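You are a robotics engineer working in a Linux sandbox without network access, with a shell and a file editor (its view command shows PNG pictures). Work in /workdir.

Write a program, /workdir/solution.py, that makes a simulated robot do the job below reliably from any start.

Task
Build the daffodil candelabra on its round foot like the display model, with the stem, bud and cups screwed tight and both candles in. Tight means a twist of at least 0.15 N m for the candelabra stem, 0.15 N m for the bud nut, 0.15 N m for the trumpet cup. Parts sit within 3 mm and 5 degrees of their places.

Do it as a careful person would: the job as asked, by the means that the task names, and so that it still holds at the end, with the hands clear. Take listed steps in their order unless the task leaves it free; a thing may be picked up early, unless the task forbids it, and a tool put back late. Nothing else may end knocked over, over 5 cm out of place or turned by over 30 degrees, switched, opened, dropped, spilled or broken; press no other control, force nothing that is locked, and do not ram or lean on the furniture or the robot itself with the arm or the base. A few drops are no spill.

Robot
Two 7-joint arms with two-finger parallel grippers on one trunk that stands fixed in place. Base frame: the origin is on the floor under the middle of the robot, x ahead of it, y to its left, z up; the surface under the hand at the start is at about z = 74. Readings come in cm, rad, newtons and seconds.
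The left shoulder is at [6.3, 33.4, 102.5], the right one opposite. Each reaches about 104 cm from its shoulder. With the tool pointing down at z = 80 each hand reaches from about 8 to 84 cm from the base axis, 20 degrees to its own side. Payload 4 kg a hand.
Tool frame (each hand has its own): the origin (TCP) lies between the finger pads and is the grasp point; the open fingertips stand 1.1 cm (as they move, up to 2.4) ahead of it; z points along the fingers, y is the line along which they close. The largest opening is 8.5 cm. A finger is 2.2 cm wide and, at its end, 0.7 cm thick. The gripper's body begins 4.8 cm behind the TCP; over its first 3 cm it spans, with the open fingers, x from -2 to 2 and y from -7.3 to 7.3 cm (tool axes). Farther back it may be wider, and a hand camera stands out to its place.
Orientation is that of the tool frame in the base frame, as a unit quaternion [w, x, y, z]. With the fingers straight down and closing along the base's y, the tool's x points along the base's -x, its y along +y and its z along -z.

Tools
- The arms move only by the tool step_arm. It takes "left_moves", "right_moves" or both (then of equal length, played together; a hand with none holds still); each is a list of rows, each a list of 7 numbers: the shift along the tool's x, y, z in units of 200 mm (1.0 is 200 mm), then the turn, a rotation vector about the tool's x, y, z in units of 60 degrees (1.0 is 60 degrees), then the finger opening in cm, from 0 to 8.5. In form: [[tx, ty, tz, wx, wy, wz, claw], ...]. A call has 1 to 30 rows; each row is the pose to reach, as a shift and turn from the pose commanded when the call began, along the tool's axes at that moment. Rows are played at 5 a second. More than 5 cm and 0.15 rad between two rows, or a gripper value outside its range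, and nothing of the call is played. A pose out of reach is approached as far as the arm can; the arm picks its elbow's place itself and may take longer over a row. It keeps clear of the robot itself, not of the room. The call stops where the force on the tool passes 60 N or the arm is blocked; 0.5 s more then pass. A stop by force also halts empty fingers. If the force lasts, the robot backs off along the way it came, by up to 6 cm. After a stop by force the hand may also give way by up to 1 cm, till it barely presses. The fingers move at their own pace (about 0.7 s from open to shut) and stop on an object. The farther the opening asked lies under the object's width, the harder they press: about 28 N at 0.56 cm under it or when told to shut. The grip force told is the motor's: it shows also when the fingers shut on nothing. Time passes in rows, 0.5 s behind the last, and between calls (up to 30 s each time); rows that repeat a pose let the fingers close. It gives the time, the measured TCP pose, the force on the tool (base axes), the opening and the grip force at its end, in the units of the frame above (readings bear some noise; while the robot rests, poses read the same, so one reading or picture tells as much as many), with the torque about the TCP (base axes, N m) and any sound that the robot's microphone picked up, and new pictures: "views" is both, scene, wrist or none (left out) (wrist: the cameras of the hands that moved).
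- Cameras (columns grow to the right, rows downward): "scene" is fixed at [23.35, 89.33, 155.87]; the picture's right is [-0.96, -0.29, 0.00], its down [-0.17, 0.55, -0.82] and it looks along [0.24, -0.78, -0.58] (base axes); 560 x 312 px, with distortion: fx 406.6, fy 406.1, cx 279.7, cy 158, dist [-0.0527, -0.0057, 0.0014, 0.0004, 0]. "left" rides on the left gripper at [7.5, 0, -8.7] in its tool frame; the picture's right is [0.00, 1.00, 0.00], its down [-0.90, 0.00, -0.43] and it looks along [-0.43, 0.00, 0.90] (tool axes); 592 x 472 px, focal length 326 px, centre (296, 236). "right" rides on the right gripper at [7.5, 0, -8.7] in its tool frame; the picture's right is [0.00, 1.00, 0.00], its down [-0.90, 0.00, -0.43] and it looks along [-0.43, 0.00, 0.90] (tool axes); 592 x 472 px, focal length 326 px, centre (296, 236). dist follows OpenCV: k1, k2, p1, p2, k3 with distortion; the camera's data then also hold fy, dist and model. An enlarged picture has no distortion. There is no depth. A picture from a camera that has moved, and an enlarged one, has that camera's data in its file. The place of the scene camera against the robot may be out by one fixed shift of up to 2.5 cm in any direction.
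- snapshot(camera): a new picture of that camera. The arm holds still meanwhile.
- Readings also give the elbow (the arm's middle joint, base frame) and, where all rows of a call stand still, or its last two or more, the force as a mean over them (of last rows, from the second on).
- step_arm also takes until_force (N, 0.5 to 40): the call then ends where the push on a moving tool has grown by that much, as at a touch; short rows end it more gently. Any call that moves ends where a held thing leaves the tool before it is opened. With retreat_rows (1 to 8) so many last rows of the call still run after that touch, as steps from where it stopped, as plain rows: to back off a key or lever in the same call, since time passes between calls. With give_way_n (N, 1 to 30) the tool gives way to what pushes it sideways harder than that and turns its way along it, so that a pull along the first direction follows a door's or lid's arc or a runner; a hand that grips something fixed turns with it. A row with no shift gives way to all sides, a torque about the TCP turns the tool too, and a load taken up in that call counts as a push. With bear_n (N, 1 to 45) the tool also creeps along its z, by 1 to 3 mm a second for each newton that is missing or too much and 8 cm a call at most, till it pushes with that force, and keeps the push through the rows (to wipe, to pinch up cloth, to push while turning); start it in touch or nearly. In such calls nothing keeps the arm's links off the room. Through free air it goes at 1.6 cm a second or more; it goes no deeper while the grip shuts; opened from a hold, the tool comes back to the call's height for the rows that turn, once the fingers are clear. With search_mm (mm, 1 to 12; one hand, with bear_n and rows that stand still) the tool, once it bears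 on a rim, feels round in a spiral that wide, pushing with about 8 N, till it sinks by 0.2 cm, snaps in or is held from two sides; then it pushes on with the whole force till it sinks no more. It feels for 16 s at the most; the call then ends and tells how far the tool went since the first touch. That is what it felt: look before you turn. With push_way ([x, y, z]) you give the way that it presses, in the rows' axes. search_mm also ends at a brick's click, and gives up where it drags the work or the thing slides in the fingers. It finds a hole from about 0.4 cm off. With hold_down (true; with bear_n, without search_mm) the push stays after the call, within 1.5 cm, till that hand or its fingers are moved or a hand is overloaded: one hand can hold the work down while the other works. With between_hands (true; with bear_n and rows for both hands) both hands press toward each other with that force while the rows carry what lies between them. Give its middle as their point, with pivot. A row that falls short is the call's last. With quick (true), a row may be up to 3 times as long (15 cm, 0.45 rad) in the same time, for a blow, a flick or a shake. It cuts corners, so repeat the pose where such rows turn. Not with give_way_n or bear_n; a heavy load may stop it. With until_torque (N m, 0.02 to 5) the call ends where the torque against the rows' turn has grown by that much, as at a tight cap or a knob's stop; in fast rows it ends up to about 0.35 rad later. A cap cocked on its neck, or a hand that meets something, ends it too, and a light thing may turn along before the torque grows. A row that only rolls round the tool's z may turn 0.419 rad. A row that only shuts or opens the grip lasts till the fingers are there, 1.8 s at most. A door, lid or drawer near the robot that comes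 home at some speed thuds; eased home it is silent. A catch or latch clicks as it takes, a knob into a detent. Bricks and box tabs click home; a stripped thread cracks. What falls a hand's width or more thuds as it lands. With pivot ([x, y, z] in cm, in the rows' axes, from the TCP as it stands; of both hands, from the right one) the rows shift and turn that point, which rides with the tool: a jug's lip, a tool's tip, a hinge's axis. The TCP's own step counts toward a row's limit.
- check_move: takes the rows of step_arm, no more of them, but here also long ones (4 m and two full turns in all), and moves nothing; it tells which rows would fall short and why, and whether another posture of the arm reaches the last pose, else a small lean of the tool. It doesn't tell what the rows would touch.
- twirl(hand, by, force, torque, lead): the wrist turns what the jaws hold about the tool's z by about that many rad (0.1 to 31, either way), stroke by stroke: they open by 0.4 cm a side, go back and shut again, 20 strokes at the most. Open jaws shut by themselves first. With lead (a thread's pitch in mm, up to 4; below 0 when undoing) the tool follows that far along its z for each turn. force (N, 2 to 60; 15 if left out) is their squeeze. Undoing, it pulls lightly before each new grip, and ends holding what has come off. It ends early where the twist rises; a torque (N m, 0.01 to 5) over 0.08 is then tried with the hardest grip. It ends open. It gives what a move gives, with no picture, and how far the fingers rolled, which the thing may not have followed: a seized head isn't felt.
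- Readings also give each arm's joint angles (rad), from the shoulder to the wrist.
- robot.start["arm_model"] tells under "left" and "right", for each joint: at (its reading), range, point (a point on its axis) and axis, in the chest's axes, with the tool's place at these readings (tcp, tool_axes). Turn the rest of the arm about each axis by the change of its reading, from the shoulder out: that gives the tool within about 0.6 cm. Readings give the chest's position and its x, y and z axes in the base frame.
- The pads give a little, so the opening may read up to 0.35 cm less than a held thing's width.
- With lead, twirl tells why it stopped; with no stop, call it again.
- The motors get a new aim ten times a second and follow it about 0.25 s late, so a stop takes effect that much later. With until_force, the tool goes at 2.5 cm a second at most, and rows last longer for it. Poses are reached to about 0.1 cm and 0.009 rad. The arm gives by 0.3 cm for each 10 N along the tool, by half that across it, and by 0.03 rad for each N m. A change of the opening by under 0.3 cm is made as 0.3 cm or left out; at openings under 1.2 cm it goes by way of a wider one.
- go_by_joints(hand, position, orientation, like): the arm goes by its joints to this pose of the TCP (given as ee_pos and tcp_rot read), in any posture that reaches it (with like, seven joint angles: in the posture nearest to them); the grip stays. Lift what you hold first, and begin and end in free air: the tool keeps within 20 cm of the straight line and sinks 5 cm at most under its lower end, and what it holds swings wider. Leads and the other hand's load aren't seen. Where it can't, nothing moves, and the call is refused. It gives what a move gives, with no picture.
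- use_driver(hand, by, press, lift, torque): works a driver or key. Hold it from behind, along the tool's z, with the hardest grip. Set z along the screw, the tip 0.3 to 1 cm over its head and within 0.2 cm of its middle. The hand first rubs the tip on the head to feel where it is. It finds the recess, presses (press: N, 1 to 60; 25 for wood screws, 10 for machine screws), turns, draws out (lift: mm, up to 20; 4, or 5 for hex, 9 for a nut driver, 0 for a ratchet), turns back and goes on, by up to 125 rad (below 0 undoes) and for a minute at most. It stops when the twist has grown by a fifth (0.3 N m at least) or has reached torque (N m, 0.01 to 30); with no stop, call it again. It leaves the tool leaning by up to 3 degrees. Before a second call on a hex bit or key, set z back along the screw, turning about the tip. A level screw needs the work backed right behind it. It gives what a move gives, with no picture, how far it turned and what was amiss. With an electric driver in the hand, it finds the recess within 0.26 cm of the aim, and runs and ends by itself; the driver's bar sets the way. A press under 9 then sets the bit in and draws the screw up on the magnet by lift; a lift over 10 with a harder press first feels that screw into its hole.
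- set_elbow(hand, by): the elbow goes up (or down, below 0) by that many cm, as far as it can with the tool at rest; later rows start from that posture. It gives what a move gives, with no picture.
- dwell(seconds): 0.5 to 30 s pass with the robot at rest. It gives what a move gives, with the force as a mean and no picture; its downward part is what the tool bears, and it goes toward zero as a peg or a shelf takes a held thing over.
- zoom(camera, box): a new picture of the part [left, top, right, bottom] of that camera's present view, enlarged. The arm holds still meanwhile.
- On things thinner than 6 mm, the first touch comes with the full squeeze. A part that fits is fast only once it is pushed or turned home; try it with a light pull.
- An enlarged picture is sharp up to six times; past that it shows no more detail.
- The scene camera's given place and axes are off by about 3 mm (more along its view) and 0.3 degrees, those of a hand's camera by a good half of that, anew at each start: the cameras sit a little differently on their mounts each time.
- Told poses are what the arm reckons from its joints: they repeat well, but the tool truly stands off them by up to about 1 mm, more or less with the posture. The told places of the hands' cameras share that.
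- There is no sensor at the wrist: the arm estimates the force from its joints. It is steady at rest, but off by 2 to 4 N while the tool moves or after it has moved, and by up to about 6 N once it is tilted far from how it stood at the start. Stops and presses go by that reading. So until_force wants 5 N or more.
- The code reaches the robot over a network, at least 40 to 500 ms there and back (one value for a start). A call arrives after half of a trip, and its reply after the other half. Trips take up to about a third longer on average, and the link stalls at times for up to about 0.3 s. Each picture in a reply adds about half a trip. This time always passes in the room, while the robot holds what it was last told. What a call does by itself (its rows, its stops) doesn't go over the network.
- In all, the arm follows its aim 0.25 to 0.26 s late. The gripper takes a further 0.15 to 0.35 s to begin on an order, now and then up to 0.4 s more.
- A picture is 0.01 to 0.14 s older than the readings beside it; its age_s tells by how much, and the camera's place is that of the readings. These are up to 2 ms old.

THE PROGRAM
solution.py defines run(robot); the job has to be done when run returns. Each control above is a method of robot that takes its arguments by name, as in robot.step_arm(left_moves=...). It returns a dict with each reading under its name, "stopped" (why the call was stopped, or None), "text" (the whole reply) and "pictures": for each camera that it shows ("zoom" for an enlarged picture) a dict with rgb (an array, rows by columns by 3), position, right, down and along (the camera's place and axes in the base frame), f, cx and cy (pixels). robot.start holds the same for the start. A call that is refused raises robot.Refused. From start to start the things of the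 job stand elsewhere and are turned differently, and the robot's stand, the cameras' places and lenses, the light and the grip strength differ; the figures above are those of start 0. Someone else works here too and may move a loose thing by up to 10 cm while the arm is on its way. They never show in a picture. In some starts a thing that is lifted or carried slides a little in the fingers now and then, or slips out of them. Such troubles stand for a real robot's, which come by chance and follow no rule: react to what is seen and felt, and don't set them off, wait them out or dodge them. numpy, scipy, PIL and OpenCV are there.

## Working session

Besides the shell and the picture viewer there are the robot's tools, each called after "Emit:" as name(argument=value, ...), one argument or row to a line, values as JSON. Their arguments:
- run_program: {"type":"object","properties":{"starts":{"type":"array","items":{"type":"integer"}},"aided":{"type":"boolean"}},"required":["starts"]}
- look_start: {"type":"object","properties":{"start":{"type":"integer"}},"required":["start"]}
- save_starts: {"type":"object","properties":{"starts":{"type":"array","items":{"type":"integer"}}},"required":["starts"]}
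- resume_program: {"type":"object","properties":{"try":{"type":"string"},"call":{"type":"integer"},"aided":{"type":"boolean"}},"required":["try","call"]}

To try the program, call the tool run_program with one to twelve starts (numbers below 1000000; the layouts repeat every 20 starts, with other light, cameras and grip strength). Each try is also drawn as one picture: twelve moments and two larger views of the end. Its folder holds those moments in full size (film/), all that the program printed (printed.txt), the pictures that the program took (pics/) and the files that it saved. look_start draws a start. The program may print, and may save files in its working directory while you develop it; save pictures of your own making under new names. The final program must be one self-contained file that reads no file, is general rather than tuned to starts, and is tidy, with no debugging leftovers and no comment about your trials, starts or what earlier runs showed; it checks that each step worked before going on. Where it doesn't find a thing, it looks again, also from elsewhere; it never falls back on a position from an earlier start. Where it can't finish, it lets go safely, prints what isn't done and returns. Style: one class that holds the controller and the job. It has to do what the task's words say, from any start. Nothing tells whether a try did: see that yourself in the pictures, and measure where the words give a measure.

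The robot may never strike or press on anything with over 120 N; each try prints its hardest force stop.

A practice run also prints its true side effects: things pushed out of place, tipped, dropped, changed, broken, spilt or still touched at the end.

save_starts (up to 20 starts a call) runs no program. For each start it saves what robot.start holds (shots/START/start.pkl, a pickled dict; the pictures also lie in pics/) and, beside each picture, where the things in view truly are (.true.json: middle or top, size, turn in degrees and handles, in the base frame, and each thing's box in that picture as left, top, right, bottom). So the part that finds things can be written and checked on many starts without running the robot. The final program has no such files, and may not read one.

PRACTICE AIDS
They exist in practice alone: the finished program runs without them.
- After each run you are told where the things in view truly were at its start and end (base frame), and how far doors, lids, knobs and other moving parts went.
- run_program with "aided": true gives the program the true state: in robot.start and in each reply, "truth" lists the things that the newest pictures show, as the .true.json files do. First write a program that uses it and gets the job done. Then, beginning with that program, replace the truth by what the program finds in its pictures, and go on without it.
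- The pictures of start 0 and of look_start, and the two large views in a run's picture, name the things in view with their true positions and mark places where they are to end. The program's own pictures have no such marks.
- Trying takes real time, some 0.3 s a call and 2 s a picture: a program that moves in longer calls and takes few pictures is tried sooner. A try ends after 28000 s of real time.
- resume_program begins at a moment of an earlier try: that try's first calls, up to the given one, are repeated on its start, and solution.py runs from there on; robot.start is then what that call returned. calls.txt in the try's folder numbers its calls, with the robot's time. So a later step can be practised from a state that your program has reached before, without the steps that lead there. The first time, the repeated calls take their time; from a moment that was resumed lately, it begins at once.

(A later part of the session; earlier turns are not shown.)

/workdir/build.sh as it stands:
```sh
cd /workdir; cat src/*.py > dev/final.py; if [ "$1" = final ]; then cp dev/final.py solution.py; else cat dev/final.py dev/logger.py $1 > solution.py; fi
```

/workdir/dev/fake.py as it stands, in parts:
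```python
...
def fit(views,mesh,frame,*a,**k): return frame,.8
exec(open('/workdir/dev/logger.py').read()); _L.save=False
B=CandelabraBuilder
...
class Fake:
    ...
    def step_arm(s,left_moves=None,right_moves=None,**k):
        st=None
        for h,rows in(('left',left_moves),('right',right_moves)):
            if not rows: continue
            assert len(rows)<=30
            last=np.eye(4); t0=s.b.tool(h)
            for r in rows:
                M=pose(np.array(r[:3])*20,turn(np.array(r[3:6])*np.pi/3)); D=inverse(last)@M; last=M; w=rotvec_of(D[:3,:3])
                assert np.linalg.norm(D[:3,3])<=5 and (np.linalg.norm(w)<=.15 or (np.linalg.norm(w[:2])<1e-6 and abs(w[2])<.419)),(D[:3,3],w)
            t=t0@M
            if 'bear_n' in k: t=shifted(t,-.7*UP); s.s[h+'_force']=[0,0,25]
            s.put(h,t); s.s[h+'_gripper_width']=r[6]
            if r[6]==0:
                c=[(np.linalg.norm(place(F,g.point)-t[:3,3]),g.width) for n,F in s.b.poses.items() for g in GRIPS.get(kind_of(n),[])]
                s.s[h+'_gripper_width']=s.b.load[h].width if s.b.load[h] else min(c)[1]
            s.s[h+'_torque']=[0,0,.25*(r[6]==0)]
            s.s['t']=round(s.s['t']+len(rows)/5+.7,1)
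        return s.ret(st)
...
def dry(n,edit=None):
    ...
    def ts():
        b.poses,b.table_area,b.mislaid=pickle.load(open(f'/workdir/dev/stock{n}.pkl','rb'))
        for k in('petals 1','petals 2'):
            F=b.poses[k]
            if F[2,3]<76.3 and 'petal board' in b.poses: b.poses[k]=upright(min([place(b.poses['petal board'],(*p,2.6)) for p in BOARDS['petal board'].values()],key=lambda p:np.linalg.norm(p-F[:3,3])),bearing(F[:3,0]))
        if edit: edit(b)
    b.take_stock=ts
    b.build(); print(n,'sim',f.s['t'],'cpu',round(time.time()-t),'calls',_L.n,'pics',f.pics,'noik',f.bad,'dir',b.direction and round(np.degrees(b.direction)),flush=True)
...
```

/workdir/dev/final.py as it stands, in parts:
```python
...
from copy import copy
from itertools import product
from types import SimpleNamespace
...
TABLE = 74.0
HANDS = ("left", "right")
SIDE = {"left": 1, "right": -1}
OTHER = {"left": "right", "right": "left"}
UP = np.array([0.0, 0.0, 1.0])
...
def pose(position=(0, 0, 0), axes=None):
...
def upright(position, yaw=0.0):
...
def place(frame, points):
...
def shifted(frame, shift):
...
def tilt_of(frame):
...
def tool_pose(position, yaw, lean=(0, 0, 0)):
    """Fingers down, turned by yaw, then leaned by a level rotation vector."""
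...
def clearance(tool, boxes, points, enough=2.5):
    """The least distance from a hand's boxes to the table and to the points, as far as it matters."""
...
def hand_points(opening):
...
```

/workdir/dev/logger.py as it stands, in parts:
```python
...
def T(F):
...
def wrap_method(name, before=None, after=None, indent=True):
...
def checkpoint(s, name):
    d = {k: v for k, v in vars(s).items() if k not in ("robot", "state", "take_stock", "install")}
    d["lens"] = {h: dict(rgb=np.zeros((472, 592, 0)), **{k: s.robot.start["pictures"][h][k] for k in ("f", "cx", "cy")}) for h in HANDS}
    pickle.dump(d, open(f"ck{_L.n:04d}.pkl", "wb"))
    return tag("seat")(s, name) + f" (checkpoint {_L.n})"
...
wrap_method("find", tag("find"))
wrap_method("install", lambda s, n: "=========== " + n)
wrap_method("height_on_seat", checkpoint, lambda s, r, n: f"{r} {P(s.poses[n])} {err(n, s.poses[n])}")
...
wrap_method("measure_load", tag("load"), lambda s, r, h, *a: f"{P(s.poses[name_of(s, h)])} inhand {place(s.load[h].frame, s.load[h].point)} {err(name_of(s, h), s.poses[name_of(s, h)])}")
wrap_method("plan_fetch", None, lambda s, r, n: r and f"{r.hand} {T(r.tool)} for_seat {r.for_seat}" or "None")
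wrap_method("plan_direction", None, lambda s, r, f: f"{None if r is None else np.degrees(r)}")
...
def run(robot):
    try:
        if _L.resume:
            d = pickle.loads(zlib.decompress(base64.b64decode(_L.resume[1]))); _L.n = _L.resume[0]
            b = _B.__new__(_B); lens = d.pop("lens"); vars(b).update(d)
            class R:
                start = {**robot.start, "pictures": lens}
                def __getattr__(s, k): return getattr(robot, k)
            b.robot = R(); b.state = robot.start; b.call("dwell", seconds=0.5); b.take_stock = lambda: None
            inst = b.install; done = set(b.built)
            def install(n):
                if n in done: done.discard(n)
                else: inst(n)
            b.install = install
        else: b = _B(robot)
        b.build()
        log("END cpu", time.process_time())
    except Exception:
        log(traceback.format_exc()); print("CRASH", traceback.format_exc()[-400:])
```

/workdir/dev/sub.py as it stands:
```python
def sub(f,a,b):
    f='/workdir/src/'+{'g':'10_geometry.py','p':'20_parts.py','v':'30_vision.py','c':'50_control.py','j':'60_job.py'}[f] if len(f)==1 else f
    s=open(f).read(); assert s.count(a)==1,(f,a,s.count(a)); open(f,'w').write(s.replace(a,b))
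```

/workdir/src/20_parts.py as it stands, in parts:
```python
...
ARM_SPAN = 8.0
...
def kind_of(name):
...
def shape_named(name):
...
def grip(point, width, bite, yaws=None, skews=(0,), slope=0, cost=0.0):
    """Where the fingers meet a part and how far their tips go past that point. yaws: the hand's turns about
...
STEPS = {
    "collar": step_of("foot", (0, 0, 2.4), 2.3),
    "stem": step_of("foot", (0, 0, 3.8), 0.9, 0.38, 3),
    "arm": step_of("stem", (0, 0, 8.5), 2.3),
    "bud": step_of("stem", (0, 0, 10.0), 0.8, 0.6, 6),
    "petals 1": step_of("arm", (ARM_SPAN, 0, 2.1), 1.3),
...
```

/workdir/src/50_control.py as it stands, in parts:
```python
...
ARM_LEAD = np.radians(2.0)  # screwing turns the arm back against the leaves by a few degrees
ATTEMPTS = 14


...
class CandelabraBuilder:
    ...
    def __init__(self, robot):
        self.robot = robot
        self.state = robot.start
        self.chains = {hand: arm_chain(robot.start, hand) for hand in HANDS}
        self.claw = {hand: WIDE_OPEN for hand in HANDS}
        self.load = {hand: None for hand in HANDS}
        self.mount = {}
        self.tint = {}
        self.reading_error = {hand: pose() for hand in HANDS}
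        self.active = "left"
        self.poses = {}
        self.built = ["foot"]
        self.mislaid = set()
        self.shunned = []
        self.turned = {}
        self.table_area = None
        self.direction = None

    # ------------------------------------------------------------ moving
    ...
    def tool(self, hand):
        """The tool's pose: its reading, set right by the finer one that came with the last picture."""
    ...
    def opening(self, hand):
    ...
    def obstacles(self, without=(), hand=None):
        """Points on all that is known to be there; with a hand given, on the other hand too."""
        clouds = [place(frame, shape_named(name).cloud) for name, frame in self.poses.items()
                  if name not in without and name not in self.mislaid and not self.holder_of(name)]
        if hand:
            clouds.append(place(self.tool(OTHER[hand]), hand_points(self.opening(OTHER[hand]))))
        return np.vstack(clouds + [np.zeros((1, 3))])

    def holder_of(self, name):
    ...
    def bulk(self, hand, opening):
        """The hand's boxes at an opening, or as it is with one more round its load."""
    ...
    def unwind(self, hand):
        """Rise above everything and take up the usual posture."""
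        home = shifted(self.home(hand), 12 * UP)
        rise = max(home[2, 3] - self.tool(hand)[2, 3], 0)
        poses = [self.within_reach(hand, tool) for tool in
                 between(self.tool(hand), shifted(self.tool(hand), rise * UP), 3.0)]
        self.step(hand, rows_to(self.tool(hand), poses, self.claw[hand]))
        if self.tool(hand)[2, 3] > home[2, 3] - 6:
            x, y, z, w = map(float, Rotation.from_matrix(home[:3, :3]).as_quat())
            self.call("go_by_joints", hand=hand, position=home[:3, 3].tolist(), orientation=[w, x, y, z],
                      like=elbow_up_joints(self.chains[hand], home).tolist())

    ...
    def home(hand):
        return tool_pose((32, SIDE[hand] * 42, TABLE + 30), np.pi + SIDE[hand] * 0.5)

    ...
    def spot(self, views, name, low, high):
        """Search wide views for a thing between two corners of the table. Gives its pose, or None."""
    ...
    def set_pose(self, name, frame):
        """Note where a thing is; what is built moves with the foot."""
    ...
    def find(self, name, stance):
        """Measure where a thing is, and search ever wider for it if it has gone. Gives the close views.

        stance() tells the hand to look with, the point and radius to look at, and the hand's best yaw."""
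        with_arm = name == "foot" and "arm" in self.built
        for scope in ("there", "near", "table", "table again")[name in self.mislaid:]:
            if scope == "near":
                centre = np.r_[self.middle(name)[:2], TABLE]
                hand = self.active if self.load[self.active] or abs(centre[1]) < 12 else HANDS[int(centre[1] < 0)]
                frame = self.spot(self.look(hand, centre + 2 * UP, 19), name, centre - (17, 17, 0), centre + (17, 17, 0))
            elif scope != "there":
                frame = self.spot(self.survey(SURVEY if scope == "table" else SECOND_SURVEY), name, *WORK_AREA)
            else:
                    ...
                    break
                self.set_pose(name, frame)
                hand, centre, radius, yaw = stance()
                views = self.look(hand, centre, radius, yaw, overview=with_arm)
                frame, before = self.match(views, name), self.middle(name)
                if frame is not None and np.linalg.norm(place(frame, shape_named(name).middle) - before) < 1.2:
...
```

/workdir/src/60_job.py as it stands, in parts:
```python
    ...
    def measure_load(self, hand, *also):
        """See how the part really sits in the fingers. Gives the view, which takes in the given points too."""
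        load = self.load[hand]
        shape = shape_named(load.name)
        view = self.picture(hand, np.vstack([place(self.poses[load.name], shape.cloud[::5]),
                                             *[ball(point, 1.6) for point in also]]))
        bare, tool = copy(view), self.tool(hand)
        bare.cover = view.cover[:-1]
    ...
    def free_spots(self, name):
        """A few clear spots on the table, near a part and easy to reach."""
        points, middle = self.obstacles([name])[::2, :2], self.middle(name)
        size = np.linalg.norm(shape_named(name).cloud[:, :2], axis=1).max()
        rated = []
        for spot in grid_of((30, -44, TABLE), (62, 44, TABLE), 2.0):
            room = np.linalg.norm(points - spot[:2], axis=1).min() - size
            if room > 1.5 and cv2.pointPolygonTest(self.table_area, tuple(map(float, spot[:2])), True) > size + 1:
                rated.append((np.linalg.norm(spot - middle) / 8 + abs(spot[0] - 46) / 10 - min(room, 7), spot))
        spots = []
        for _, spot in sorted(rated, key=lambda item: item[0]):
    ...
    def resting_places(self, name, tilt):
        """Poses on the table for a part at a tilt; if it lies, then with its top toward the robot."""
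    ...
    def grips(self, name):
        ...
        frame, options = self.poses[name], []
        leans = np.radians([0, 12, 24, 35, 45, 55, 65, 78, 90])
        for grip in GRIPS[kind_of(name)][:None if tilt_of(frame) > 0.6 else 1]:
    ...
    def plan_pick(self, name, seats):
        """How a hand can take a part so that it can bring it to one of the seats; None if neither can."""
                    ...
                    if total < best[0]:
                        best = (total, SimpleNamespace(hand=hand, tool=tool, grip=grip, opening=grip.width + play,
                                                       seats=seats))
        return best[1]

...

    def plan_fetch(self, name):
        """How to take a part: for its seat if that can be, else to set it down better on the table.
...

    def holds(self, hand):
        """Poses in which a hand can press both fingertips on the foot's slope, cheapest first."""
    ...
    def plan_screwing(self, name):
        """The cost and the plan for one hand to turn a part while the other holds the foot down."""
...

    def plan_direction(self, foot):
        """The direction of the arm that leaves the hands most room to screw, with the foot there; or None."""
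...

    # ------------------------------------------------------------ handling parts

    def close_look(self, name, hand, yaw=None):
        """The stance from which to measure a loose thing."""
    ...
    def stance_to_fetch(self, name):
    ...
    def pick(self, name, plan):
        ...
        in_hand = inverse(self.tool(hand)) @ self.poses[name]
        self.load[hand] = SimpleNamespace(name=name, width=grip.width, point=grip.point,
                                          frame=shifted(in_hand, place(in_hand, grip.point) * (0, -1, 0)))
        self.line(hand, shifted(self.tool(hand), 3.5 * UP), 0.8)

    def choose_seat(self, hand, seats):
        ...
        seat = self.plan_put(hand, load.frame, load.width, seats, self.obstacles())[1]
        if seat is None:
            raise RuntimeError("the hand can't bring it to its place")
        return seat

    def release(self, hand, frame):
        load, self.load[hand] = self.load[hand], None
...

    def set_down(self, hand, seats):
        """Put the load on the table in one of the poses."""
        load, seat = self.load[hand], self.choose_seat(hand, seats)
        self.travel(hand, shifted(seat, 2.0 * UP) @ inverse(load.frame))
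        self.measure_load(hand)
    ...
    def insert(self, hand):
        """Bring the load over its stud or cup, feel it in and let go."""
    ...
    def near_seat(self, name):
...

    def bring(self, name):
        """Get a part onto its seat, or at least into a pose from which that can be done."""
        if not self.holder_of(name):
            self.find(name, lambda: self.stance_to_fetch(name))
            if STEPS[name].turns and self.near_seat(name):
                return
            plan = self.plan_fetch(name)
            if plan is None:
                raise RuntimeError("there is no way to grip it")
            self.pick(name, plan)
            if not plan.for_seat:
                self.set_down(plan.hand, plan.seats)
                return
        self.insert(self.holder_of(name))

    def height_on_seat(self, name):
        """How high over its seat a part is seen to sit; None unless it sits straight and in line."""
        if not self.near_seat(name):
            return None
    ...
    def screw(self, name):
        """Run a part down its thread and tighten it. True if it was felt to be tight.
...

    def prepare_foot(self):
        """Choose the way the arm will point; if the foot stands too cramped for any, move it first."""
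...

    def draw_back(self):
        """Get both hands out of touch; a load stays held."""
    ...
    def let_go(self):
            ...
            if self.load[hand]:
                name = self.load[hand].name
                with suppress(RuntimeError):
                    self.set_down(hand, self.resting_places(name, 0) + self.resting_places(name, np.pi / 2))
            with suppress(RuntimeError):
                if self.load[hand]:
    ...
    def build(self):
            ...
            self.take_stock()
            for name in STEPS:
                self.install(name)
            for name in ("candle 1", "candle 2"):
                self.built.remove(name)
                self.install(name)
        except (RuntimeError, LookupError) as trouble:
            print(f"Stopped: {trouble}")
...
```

View /workdir/view/m.png

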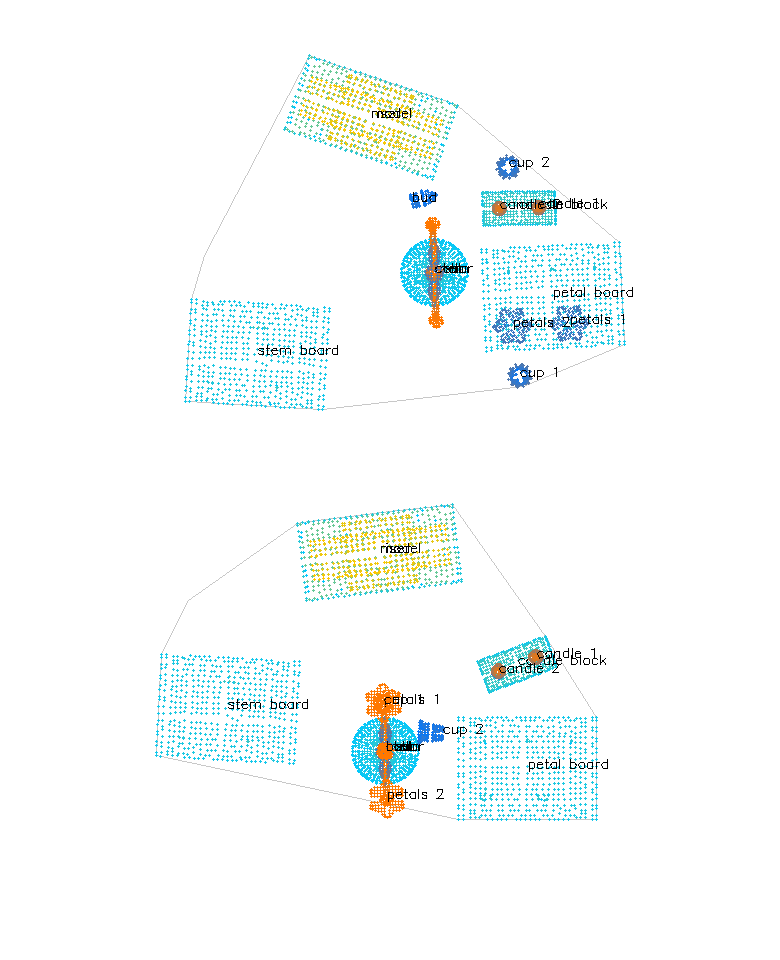

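```bash
cd /workdir; export OMP_NUM_THREADS=1; cp -r src /tmp/src_bak_a; cat > /tmp/e.py <<'E'
exec(open('/workdir/dev/sub.py').read())
sub('g','from itertools import product','from itertools import islice, product')
sub('c','''        self.turned = {}
''','''        self.turned = {}
        self.tight = set()
        self.last_seen = {}
''')
sub('c','''        if hand:
            clouds.append(place(self.tool(OTHER[hand]), hand_points(self.opening(OTHER[hand]))))
''','''        clouds += [place(frame, shape_named(name).cloud) for name, frame in self.last_seen.items()]
        if hand:
            clouds.append(place(self.tool(OTHER[hand]), hand_points(self.opening(OTHER[hand]))))
''')
sub('c','''            if scope == "near":
''','''            if scope == "near":
                self.last_seen[name] = self.poses[name]
''')
sub('c','''                    self.set_pose(name, frame)
                    if with_arm:
''','''                    self.set_pose(name, frame)
                    self.last_seen.pop(name, None)
                    if with_arm:
''')
sub('j','''        """A few clear spots on the table, near a part and easy to reach."""
        points, middle = self.obstacles([name])[::2, :2], self.middle(name)
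''','''        """A few clear spots on the table, near a part, easy to reach and out of the candelabra's way."""
        points, middle = self.obstacles([name])[::2, :2], self.middle(name)
''')
sub('j','''            room = np.linalg.norm(points - spot[:2], axis=1).min() - size
''','''            room = np.linalg.norm(points - spot[:2], axis=1).min() - size
            if name != "foot":
                room = min(room, np.linalg.norm(spot - self.poses["foot"][:3, 3]) - ARM_SPAN - 2 * size)
''')
sub('j','''leans = np.radians([0, 12, 24, 35, 45, 55, 65, 78, 90])''','''leans = np.radians([0, 12, 24, 35, 45, 55, 65, 78, 90, 105, 120, 135, 150, 165])''')
sub('j','''                        best = (total, SimpleNamespace(hand=hand, tool=tool, grip=grip, opening=grip.width + play,
                                                       seats=seats))
''','''                        best = (total, SimpleNamespace(hand=hand, tool=tool, grip=grip, opening=grip.width + play,
                                                       seats=seats, for_seat=False))
''')
s=open('/workdir/src/60_job.py').read()
a=s.index('    def plan_fetch'); b=s.index('    def holds')
s=s[:a]+'''    def imagine(self, poses):
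        """A copy to plan with, in which things have other poses."""
        trial = copy(self)
        trial.poses, trial.built = {**self.poses, **poses}, list(self.built)
        return trial

    def plan_fetch(self, name, turn_round=True):
        """How to take a part: for its seat if that can be, else to stand it on the table, else to lay it better.

        The bud and the cups go onto their short threads only from an upright stand."""
        plan = None
        if STEPS[name].base in self.built and (tilt_of(self.poses[name]) < UPRIGHT or name not in STOOD_UP):
            plan = self.plan_pick(name, self.seats(name))
        if plan:
            plan.for_seat = True
        elif kind_of(name) in ("bud", "cup", "collar", "petals"):
            plan = self.plan_pick(name, self.resting_places(name, 0))
        if plan is None and turn_round:
            lying = [rest for rest, _ in shape_named(name).rests if 60 < rest < 100]
            places = (frame for rest in lying for frame in self.resting_places(name, np.radians(rest))
                      if self.imagine({name: frame}).plan_fetch(name, turn_round=False))
            plan = self.plan_pick(name, list(islice(places, 4)))
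        return plan

'''+s[b:]
a=s.index('    def plan_direction'); b=s.index('    # ------------------------------------------------------------ handling')
s=s[:a]+'''    def rehearse(self, foot, direction):
        """The job step by step in the mind: gives each part with how things stand just before it goes on."""
        trial = self.imagine({"foot": foot})
        trial.direction = direction
        for name in STEPS:
            yield name, trial
            trial = trial.imagine({name: trial.seat(name)})
            trial.built.append(name)

    def plan_direction(self, foot):
        """The direction of the arm that leaves most room to screw and shuts in no part, or None."""
        rated = []
        for direction in np.radians(np.arange(0, 180, 15)):
            cost = 0.0
            for name, trial in self.rehearse(foot, direction):
                if STEPS[name].turns and cost < np.inf:
                    cost += trial.imagine({name: trial.seat(name)}).plan_screwing(name)[0]
            if cost < np.inf:
                rated.append((cost, direction))
        for _, direction in sorted(rated):
            if all(name in self.mislaid or trial.plan_fetch(name) for name, trial in self.rehearse(foot, direction)):
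                return direction
        return min(rated)[1] if rated else None

'''+s[b:]
open('/workdir/src/60_job.py','w').write(s)
sub('j','''        self.load[hand] = SimpleNamespace(name=name, width=grip.width, point=grip.point,
                                          frame=shifted(in_hand, place(in_hand, grip.point) * (0, -1, 0)))
''','''        self.load[hand] = SimpleNamespace(name=name, width=grip.width, point=grip.point, plan=plan,
                                          frame=shifted(in_hand, place(in_hand, grip.point) * (0, -1, 0)))
        self.tight.discard(name)
''')
sub('j','''        if seat is None:
            raise RuntimeError("the hand can't bring it to its place")
''','''        if seat is None:
            load.plan.for_seat = False
            load.plan.seats = self.resting_places(load.name, 0) + self.resting_places(load.name, np.pi / 2)
            raise RuntimeError("the hand can't bring it to its place")
''')
sub('j','''    def set_down(self, hand, seats):
        """Put the load on the table in one of the poses."""
        load, seat = self.load[hand], self.choose_seat(hand, seats)
''','''    def set_down(self, hand):
        """Put the load on the table in one of the poses planned for it."""
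        load = self.load[hand]
        seat = self.choose_seat(hand, load.plan.seats)
''')
s=open('/workdir/src/60_job.py').read()
a=s.index('    def bring'); b=s.index('    def height_on_seat')
s=s[:a]+'''    def bring(self, name):
        """Get a part that was just measured onto its seat, or at least into a pose from which that can be done."""
        if not self.holder_of(name):
            plan = self.plan_fetch(name)
            if plan is None:
                raise RuntimeError("there is no way to grip it")
            self.pick(name, plan)
        hand = self.holder_of(name)
        if self.load[hand].plan.for_seat:
            self.insert(hand)
        else:
            self.set_down(hand)

    def locate(self, name):
        if not self.holder_of(name):
            self.find(name, lambda: self.stance_to_fetch(name))

'''+s[b:]
a=s.index('    def prepare_foot'); b=s.index('    def draw_back')
s=s[:a]+'''    def stand_up(self, name):
        """Stand a lying part up while the candelabra isn't yet in the way. True once it stands."""
        def stands():
            return tilt_of(self.poses[name]) < UPRIGHT and not self.holder_of(name) and name not in self.mislaid

        if not stands():
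            self.locate(name)
        if not stands():
            self.bring(name)
        return stands()

    def make_room(self, name):
        """Choose the way the arm will point, or move the foot if it stands too cramped. True once it is chosen."""
        if not self.holder_of(name):
            self.find(name, lambda: self.close_look(name, HANDS[int(self.middle(name)[1] < 0)]))
            self.direction = self.plan_direction(self.poses[name])
            if self.direction is not None:
                return True
            spots = islice((spot for spot in self.free_spots(name) if self.plan_direction(pose(spot)) is not None), 1)
            plan = self.plan_pick(name, [upright(spot, yaw) for spot, yaw in product(spots, np.arange(12) * np.pi / 6)])
            if plan is None:
                raise LookupError("there is no room to build")
            self.pick(name, plan)
        self.set_down(self.holder_of(name))
        return False

    def install(self, name):
        """Do what a part needs next. True once it is seen on its seat, and felt tight if it is screwed."""
        screwed, height = STEPS[name].turns > 0, self.height_on_seat(name)
        if height is not None and height < 0.2 and (name in self.tight or not screwed):
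            self.built.append(name)
            return True
        if height is not None and screwed:
            if self.screw(name):
                self.tight.add(name)
        else:
            self.locate(name)
            if not (screwed and self.near_seat(name)):
                self.bring(name)
        return False

    def persist(self, work, name):
        """Work at a thing till that is done. After a mishap, draw back and go on from what is then seen."""
        trouble = "it doesn't sit right"
        for _ in range(ATTEMPTS):
            try:
                if work(name):
                    return
            except RuntimeError as mishap:
                trouble = str(mishap)
                print(f"{name}: {trouble}")
                self.draw_back()
        raise LookupError(f"{name}: {trouble}")

'''+s[b:]
open('/workdir/src/60_job.py','w').write(s)
sub('j','''                name = self.load[hand].name
                with suppress(RuntimeError):
                    self.set_down(hand, self.resting_places(name, 0) + self.resting_places(name, np.pi / 2))
''','''                load = self.load[hand]
                load.plan.seats = self.resting_places(load.name, 0) + self.resting_places(load.name, np.pi / 2)
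                with suppress(RuntimeError):
                    self.set_down(hand)
''')
sub('j','''            for name in STEPS:
                self.install(name)
            for name in ("candle 1", "candle 2"):
                self.built.remove(name)
                self.install(name)
''','''            for name in STOOD_UP:
                self.persist(self.stand_up, name)
            self.persist(self.make_room, "foot")
            for name in STEPS:
                self.persist(self.install, name)
            for name in ("candle 1", "candle 2"):
                self.built.remove(name)
                self.persist(self.install, name)
''')
sub('c','''ATTEMPTS = 14
''','''UPRIGHT = 0.35
STOOD_UP = ("bud", "cup 1", "cup 2")
ATTEMPTS = 14
''')
sub('/workdir/dev/logger.py','''wrap_method("install", lambda s, n: "=========== " + n)''','''wrap_method("persist", lambda s, w, n: "=========== " + w.__name__ + " " + n)''')
sub('/workdir/dev/logger.py','''wrap_method("plan_fetch", None, lambda s, r, n: r and f"{r.hand} {T(r.tool)} for_seat {r.for_seat}" or "None")''','''wrap_method("plan_fetch", None, lambda s, r, n, **k: None if k else r and f"{n} {r.hand} {T(r.tool)} for_seat {r.for_seat}" or n + " None")''')
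sub('/workdir/dev/logger.py','''"take_stock", "install")}''','''"take_stock", "persist")}''')
sub('/workdir/dev/logger.py','''            inst = b.install; done = set(b.built)
            def install(n):
                if n in done: done.discard(n)
                else: inst(n)
            b.install = install
''','''            inst = b.persist; done = set(b.built)
            def persist(w, n):
                if w.__name__ != "install": pass
                elif n in done: done.discard(n)
                else: inst(w, n)
            b.persist = persist
''')
sub('/workdir/dev/fake.py','.25*(r[6]==0)','.3*(r[6]==0)')
sub('/workdir/dev/fake.py','''        if edit: edit(b)
''','''        if tilt_of(b.poses['cup 1'])>2.5: b.poses['cup 1']=pose(np.r_[b.middle('cup 1')[:2],74])
        if edit: edit(b)
''')
E
python /tmp/e.py && (python dev/fake.py 0 1 2 3 4 5 6 7 8 9 > /tmp/dry_a.txt 2>&1 & python dev/fake.py 10 11 12 13 14 15 16 17 18 19 > /tmp/dry_b.txt 2>&1; wait; cat /tmp/dry_a.txt /tmp/dry_b.txt)
```

```text
The candelabra is built.
0 sim 764.6 cpu 35 calls 712 pics 154 noik 0 dir 150
The candelabra is built.
1 sim 770.8 cpu 26 calls 712 pics 154 noik 0 dir 150
  51.9 #44    TIGHT ROUTE [2.5 2.5 2.5 2.5 2.5 2.5 2.3 0.9 2.3 2.5 2.5 2.5]
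The candelabra is built.
2 sim 748.2 cpu 37 calls 696 pics 154 noik 0 dir 0.0
  20.9 #14   ROUTE NOIK 4 [52.99 -9.24 86.36] y172 l24
  32.2 #21   ROUTE NOIK 3 [50.34 -8.52 84.72] y-180 l30
 549.6 #504   ROUTE NOIK 1 [ 54.63  -8.21 104.  ] y125 l0
The candelabra is built.
3 sim 796.7 cpu 54 calls 741 pics 158 noik 0 dir 15
   6.1 #2   ROUTE NOIK 1 [ 45.07 -30.59 105.48] y-8 l0
  50.7 #37   TIGHT ROUTE [2.5 2.5 2.  0.4 1.9 2.5 1.2 1.1 1.3 0.5 2.  2.5 2.5 2.5 2.5 2.5 2.5 2.5 2.5 2.5 2.5 2.5 2.5 2.5 2.5 2.5 1.2]
The candelabra is built.
4 sim 774.2 cpu 31 calls 712 pics 154 noik 0 dir 135
The candelabra is built.
5 sim 772.6 cpu 45 calls 716 pics 158 noik 0 dir 30
The candelabra is built.
6 sim 794.4 cpu 61 calls 722 pics 158 noik 0 dir 135
 581.7 #504    TIGHT ROUTE [2.5 2.5 1.6 0.8 1.4 2.  2.2 2.5 2.5 2.5 2.5]
The candelabra is built.
7 sim 763.0 cpu 34 calls 704 pics 154 noik 0 dir 165
   6.1 #2   ROUTE NOIK 1 [ 45.66 -29.45 106.69] y-8 l0
The candelabra is built.
8 sim 730.4 cpu 47 calls 678 pics 150 noik 0 dir 0.0
 681.2 #622   ROUTE NOIK 2 [ 53.55 -22.04 104.  ] y-73 l17
The candelabra is built.
9 sim 795.6 cpu 49 calls 740 pics 158 noik 1 dir 150
  21.8 #18   NO IK right [55.43 -8.   78.12] y180 l30
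The candelabra is built.
10 sim 810.0 cpu 58 calls 760 pics 162 noik 0 dir 0.0
   6.1 #2   ROUTE NOIK 4 [ 65.39 -18.03 108.69] y-123 l0
  43.8 #36   ROUTE NOIK 7 [60.47 -3.17 83.59] y94 l31
  55.1 #43   ROUTE NOIK 5 [58.81  1.97 81.11] y158 l36
 295.7 #274    TIGHT ROUTE [0.7 0.5 0.7 1.1 2.3 2.5 2.5 2.5 2.5 2.5 2.5 2.5 2.5 2.5 2.5 2.5 2.5 2.5]
 472.2 #428   ROUTE NOIK 3 [62.97  1.98 96.99] y-162 l0
 476.6 #434   ROUTE NOIK 3 [68.53 -5.85 94.31] y-162 l1
 483.2 #440    ROUTE NOIK 4 [68.12 -2.71 92.25] y-162 l2
The candelabra is built.
11 sim 751.6 cpu 32 calls 704 pics 154 noik 0 dir 30
The candelabra is built.
12 sim 776.4 cpu 58 calls 736 pics 158 noik 0 dir 0.0
The candelabra is built.
13 sim 772.9 cpu 29 calls 722 pics 154 noik 0 dir 30
The candelabra is built.
14 sim 757.8 cpu 48 calls 720 pics 158 noik 0 dir 0.0
  44.6 #36   ROUTE NOIK 11 [60.3  -1.94 83.72] y64 l29
 729.7 #680    ROUTE NOIK 5 [ 59.33   0.34 105.65] y-152 l0
 743.8 #693    ROUTE NOIK 1 [ 61.41  -4.43 106.7 ] y-152 l0
 751.3 #710    ROUTE NOIK 1 [ 54.54   6.31 106.4 ] y-152 l0
The candelabra is built.
15 sim 835.7 cpu 62 calls 777 pics 162 noik 0 dir 150
The candelabra is built.
16 sim 761.2 cpu 38 calls 708 pics 154 noik 0 dir 135
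   6.1 #2   ROUTE NOIK 1 [ 43.62 -32.65 103.86] y-8 l0
The candelabra is built.
17 sim 772.0 cpu 49 calls 716 pics 158 noik 0 dir 0.0
   6.1 #2   ROUTE NOIK 1 [ 46.08 -28.66 107.13] y-7 l0
The candelabra is built.
18 sim 763.4 cpu 36 calls 711 pics 154 noik 0 dir 30
 772.0 #0   ROUTE NOIK 1 [ 45.27  29.67 107.77] y8 l0
  13.1 #8   ROUTE NOIK 2 [ 61.85 -16.54  81.53] y179 l26
  19.3 #14   ROUTE NOIK 8 [ 64.06 -13.97  83.56] y175 l38
 718.6 #655   ROUTE NOIK 4 [ 64.92  12.04 106.36] y164 l0
 723.4 #661   ROUTE NOIK 1 [64.67 -2.97 90.95] y162 l0
 729.2 #667    ROUTE NOIK 5 [72.22  1.36 94.97] y162 l10
The candelabra is built.
19 sim 749.4 cpu 32 calls 708 pics 154 noik 0 dir 0.0
 763.4 #0   ROUTE NOIK 1 [ 46.23  28.22 103.74] y7 l0
 563.4 #528    ROUTE NOIK 5 [71.76  7.13 87.  ] y171 l2
```

```bash
cd /workdir; for n in 1 3 6 10; do grep -B4 "TIGHT" /tmp/fk$n/log.txt | cut -c1-200; echo; done; grep -B6 "NO IK" /tmp/fk9/log.txt | cut -c1-200
```

```text
  51.9 #44  pick -> w 3.0 grip 0.1 cpu0.0
  51.9 #44  insert collar v164
  51.9 #44   find foot v164
  51.9 #44    travel right [49.46 12.5  85.83] y150 l0
  51.9 #44    TIGHT ROUTE [2.5 2.5 2.5 2.5 2.5 2.5 2.3 0.9 2.3 2.5 2.5 2.5]

  48.1 #35   step left {'until_force': 10} [ 50.54 -34.    76.65] y180 l61 F [0.0, 0.0, 0.0] tz 0.0 w 4.4   
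  50.7 #37  pick -> w 2.6 grip 0.1 cpu0.1
  50.7 #37  set_down bud v470
  50.7 #37   travel left [60.6  21.04 79.58] y-120 l24
  50.7 #37   TIGHT ROUTE [2.5 2.5 2.  0.4 1.9 2.5 1.2 1.1 1.3 0.5 2.  2.5 2.5 2.5 2.5 2.5 2.5 2.5 2.5 2.5 2.5 2.5 2.5 2.5 2.5 2.5 1.2]

 581.7 #504  pick -> w 5.4 grip 0.1 cpu0.0
 581.7 #504  insert petals 2 v1028
 581.7 #504   find foot v1028
 581.7 #504    travel left [17.9  -4.58 97.35] y137 l0
 581.7 #504    TIGHT ROUTE [2.5 2.5 1.6 0.8 1.4 2.  2.2 2.5 2.5 2.5 2.5]

 295.7 #274  pick -> w 2.6 grip 0.0 cpu0.1
 295.7 #274  insert bud v49
 295.7 #274   find foot v49
 295.7 #274    travel right [51.33 -5.8  96.49] y-150 l0
 295.7 #274    TIGHT ROUTE [0.7 0.5 0.7 1.1 2.3 2.5 2.5 2.5 2.5 2.5 2.5 2.5 2.5 2.5 2.5 2.5 2.5 2.5]

  19.9 #14  pick -> w 2.6 grip 0.1 cpu0.1
  19.9 #14  set_down bud v1398
  19.9 #14   travel right [55.43 -8.   79.22] y180 l30
  21.8 #16   measure_load bud v1398
  21.8 #17    fit sup 0.80 moved [0. 0. 0.]
  21.8 #17   measure_load -> [58.   -8.   77.15] y-90 t85.0 inhand [-0.45  0.    1.93]  cpu0.0
  21.8 #18   NO IK right [55.43 -8.   78.12] y180 l30
```

```bash
cd /workdir; export OMP_NUM_THREADS=1; cat > /tmp/a.py <<'E'
__name__='x'
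exec(open('/workdir/dev/fake.py').read())
class Stop(Exception): pass
r0=B.route
def route(s,h,g):
    ps=r0(s,h,g); bx,pt=s.bulk(h,s.claw[h]),s.obstacles(hand=h); gs=[clearance(p,bx,pt) for p in ps]
    if min(gs)<min(gs[-1],clearance(s.tool(h),bx,pt),1.5)-.25:
        print('from',T(s.tool(h)),'to',T(g))
        for p,g_ in zip(ps,gs):
            w=''
            if g_<2:
                bi=int(np.argmin([clearance(p,bx[i:i+1],pt) for i in range(len(bx))]))
                w=f"box {bi} "+min([(clearance(p,bx,place(F,shape_named(n).cloud)),n) for n,F in s.poses.items() if not s.holder_of(n)]+[(clearance(p,bx,place(s.tool(OTHER[h]),hand_points(8.5))),'hand')])[1]
            print('  ',T(p),round(g_,1),w)
        raise Stop
    return ps
B.route=route
for n in (1,3,6):
    try: dry(n)
    except Stop: pass
E
python /tmp/a.py
```

```text
from [25.12 36.24 80.26] y-132 l13 to [49.46 12.5  85.83] y150 l0
   [27.15 34.26 80.73] y-138 l12 2.5 
   [29.18 32.28 81.19] y-145 l11 2.5 
   [31.21 30.3  81.65] y-151 l10 2.5 
   [33.24 28.33 82.12] y-158 l9 2.5 
   [35.26 26.35 82.58] y-164 l8 2.5 
   [37.29 24.37 83.05] y-171 l7 2.5 
   [39.32 22.39 83.51] y-177 l6 2.3 
   [41.35 20.41 83.97] y176 l4 0.9 box 14 arm
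   [43.37 18.44 84.44] y170 l3 2.3 
   [45.4  16.46 84.9 ] y163 l2 2.5 
   [47.43 14.48 85.36] y157 l1 2.5 
   [49.46 12.5  85.83] y150 l0 2.5 
from [ 50.54 -34.    80.15] y180 l61 to [60.6  21.04 79.58] y-120 l24
   [ 50.54 -34.    82.65] y180 l61 2.5 
   [ 50.54 -34.    85.15] y180 l61 2.5 
   [ 50.54 -34.    87.65] y180 l61 2.0 box 10 hand
   [ 50.54 -34.    90.15] y180 l61 0.4 box 9 hand
   [ 51.07 -31.1   90.15] y-177 l57 1.9 box 10 hand
   [ 51.6  -28.21  90.15] y-174 l53 2.5 
   [ 52.13 -25.31  90.15] y-171 l50 1.2 box 14 candle 1
   [ 52.66 -22.41  90.15] y-167 l46 1.1 box 14 candle 1
   [ 53.18 -19.52  90.15] y-164 l42 1.3 box 14 candle 2
   [ 53.71 -16.62  90.15] y-161 l39 0.5 box 14 candle 2
   [ 54.24 -13.72  90.15] y-158 l35 2.0 box 14 candle 2
   [ 54.77 -10.83  90.15] y-155 l32 2.5 
   [55.3  -7.93 90.15] y-152 l28 2.5 
   [55.83 -5.03 90.15] y-148 l25 2.5 
   [56.36 -2.14 90.15] y-145 l22 2.5 
   [56.89  0.76 90.15] y-142 l20 2.5 
   [57.42  3.66 90.15] y-139 l18 2.5 
   [57.95  6.55 90.15] y-136 l17 2.5 
   [58.48  9.45 90.15] y-133 l17 2.5 
   [59.01 12.35 90.15] y-129 l18 2.5 
   [59.54 15.24 90.15] y-126 l19 2.5 
   [60.07 18.14 90.15] y-123 l21 2.5 
   [60.6  21.04 90.15] y-120 l24 2.5 
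   [60.6  21.04 87.51] y-120 l24 2.5 
   [60.6  21.04 84.86] y-120 l24 2.5 
   [60.6  21.04 82.22] y-120 l24 2.5 
   [60.6  21.04 79.58] y-120 l24 1.2 box 14 arm
from [ 33.43 -26.11  81.75] y92 l1 to [17.9  -4.58 97.35] y137 l0
   [ 32.02 -24.15  83.16] y96 l1 2.5 
   [ 30.61 -22.19  84.58] y100 l1 2.5 
   [ 29.2  -20.24  86.  ] y104 l1 1.6 box 7 petals 1
   [ 27.78 -18.28  87.42] y108 l1 0.8 box 8 cup 1
   [ 26.37 -16.32  88.84] y112 l1 1.4 box 8 cup 1
   [ 24.96 -14.36  90.26] y116 l0 2.0 
   [ 23.55 -12.41  91.68] y120 l0 2.2 
   [ 22.13 -10.45  93.1 ] y125 l0 2.5 
   [20.72 -8.49 94.52] y129 l0 2.5 
   [19.31 -6.54 95.93] y133 l0 2.5 
   [17.9  -4.58 97.35] y137 l0 2.5 
```

```bash
cd /workdir; export OMP_NUM_THREADS=1; cat > /tmp/e.py <<'E'
exec(open('/workdir/dev/sub.py').read())
sub('c','''tool_pose((32, SIDE[hand] * 42, TABLE + 30), np.pi + SIDE[hand] * 0.5)''','''tool_pose((34, SIDE[hand] * 46, TABLE + 42), np.pi + SIDE[hand] * 0.5)''')
sub('c','''home = shifted(self.home(hand), 12 * UP)''','''home = self.home(hand)''')
sub('j','''                                                       seats=seats, for_seat=False))''','''                                                       seats=seats, for_seat=False, cost=total))''')
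sub('/workdir/dev/logger.py','''for_seat {r.for_seat}"''','''for_seat {r.for_seat} cost {r.cost:.1f}"''')
E
python /tmp/e.py && (python dev/fake.py 0 1 2 3 4 5 6 7 8 9 > /tmp/dry_a.txt 2>&1 & python dev/fake.py 10 11 12 13 14 15 16 17 18 19 > /tmp/dry_b.txt 2>&1; wait; cat /tmp/dry_a.txt /tmp/dry_b.txt | grep -v "ROUTE NOIK" | grep -v "is built"); for n in $(seq 0 19); do echo "$n: $(grep -E '^ *[0-9.]+ #[0-9]+  plan_fetch' /tmp/fk$n/log.txt | sed -E 's/.*-> //; s/ cpu.*//; s/\[ *([-0-9]+)[.0-9]* +([-0-9]+)[^]]*\]/(\1,\2)/; s/for_seat (T|F)[a-z]+ cost/\1/; s/(l|r)(eft|ight)/\1/' | awk '$NF>3.5' | tr '\n' ';')"; done
```

```text
0 sim 765.8 cpu 27 calls 712 pics 154 noik 0 dir 150
1 sim 777.8 cpu 27 calls 712 pics 154 noik 0 dir 150
2 sim 750.2 cpu 32 calls 696 pics 154 noik 0 dir 0.0
3 sim 806.3 cpu 49 calls 743 pics 158 noik 0 dir 15
4 sim 778.0 cpu 32 calls 712 pics 154 noik 0 dir 135
5 sim 775.2 cpu 49 calls 716 pics 158 noik 0 dir 30
6 sim 798.0 cpu 48 calls 722 pics 158 noik 0 dir 135
7 sim 769.0 cpu 23 calls 704 pics 154 noik 0 dir 165
8 sim 733.6 cpu 41 calls 680 pics 150 noik 0 dir 0.0
 233.4 #227    TIGHT ROUTE [2.5 2.5 2.5 2.5 2.5 2.5 2.5 2.5 2.5 2.5 2.5 2.5 2.5 2.5 2.5 2.5 2.5 2.5 2.5 2.5 2.5 2.5 1.2 1.9 2.2 1.3 1.3 1.6 1.6 1.5 1.5 1.5]
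 345.8 #298   TIGHT ROUTE [1.5 1.5 1.6 1.6 1.3 1.5 2.3 1.5 1.1 2.5 2.5 2.5 2.5 2.5 2.5 2.5 2.5 2.5 2.5 2.5 2.5 2.5 2.5 2.5 2.5 2.5 2.5 2.5 2.5 2.5 2.5 2.5]
9 sim 798.8 cpu 45 calls 740 pics 158 noik 1 dir 150
  21.8 #18   NO IK right [55.43 -8.   78.12] y180 l30
10 sim 814.4 cpu 46 calls 760 pics 162 noik 0 dir 0.0
 296.7 #274    TIGHT ROUTE [0.7 0.5 0.7 1.1 2.3 2.5 2.5 2.5 2.5 2.5 2.5 2.5 2.5 2.5 2.5 2.5 2.5 2.5]
11 sim 756.4 cpu 28 calls 704 pics 154 noik 0 dir 30
12 sim 780.4 cpu 49 calls 736 pics 158 noik 0 dir 0.0
13 sim 779.1 cpu 32 calls 722 pics 154 noik 0 dir 30
14 sim 761.6 cpu 55 calls 720 pics 158 noik 0 dir 0.0
15 sim 841.1 cpu 63 calls 777 pics 162 noik 0 dir 150
16 sim 764.2 cpu 30 calls 708 pics 154 noik 0 dir 135
17 sim 775.8 cpu 42 calls 716 pics 158 noik 0 dir 0.0
18 sim 765.2 cpu 36 calls 711 pics 154 noik 0 dir 30
19 sim 751.2 cpu 30 calls 708 pics 154 noik 0 dir 0.0
0: bud r (41,-48) y73 l42 F 7.2;collar r (39,6) y-172 l5 T 4.7;
1: bud r (52,-27) y-91 l61 F 6.8;collar r (25,36) y-132 l13 T 5.9;
2: bud r (40,-34) y126 l49 F 5.3;
3: bud r (54,-34) y83 l17 F 7.1;bud l (50,-34) y180 l61 F 7.4;
4: bud r (46,-16) y-178 l24 F 8.4;
5: bud r (48,-23) y-173 l16 F 9.0;bud r (52,18) y-180 l61 F 7.0;collar l (37,50) y-136 l1 T 4.7;
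6: bud r (62,-23) y53 l2 F 8.3;bud r (55,-34) y-4 l25 F 9.9;
7: bud r (48,-31) y153 l50 F 5.1;
8: 
9: bud r (57,-9) y163 l52 F 6.7;bud l (54,-8) y180 l61 F 5.4;
10: bud r (65,-10) y-138 l16 F 6.8;bud l (59,-9) y40 l40 F 6.5;cup 2 l (53,-5) y-94 l41 F 4.8;
11: bud r (35,-17) y-72 l40 F 6.0;
12: bud r (62,-7) y-115 l17 F 7.8;bud r (45,-6) y-40 l40 F 5.6;collar l (66,1) y-131 l1 T 3.6;
13: bud l (24,-35) y178 l60 F 6.8;
14: bud r (59,-10) y-120 l17 F 6.9;bud l (59,-11) y44 l25 F 8.6;
15: bud r (52,-4) y-137 l17 F 6.9;bud l (53,-3) y40 l30 F 7.1;collar r (24,26) y-126 l1 T 3.6;
16: bud r (52,-34) y-126 l24 F 7.4;
17: bud r (61,-5) y-74 l17 F 8.8;bud l (51,7) y-140 l61 F 5.1;
18: bud r (64,-14) y179 l40 F 5.7;
19: bud r (55,-7) y-131 l20 F 6.3;collar l (42,38) y149 l8 T 3.9;
```

```bash
cd /workdir; bash build.sh; python -c "import ast;ast.parse(open('solution.py').read())"; df -h . | tail -1
```

```text
/dev/vda        252G  2.5G   79G   4% /
```

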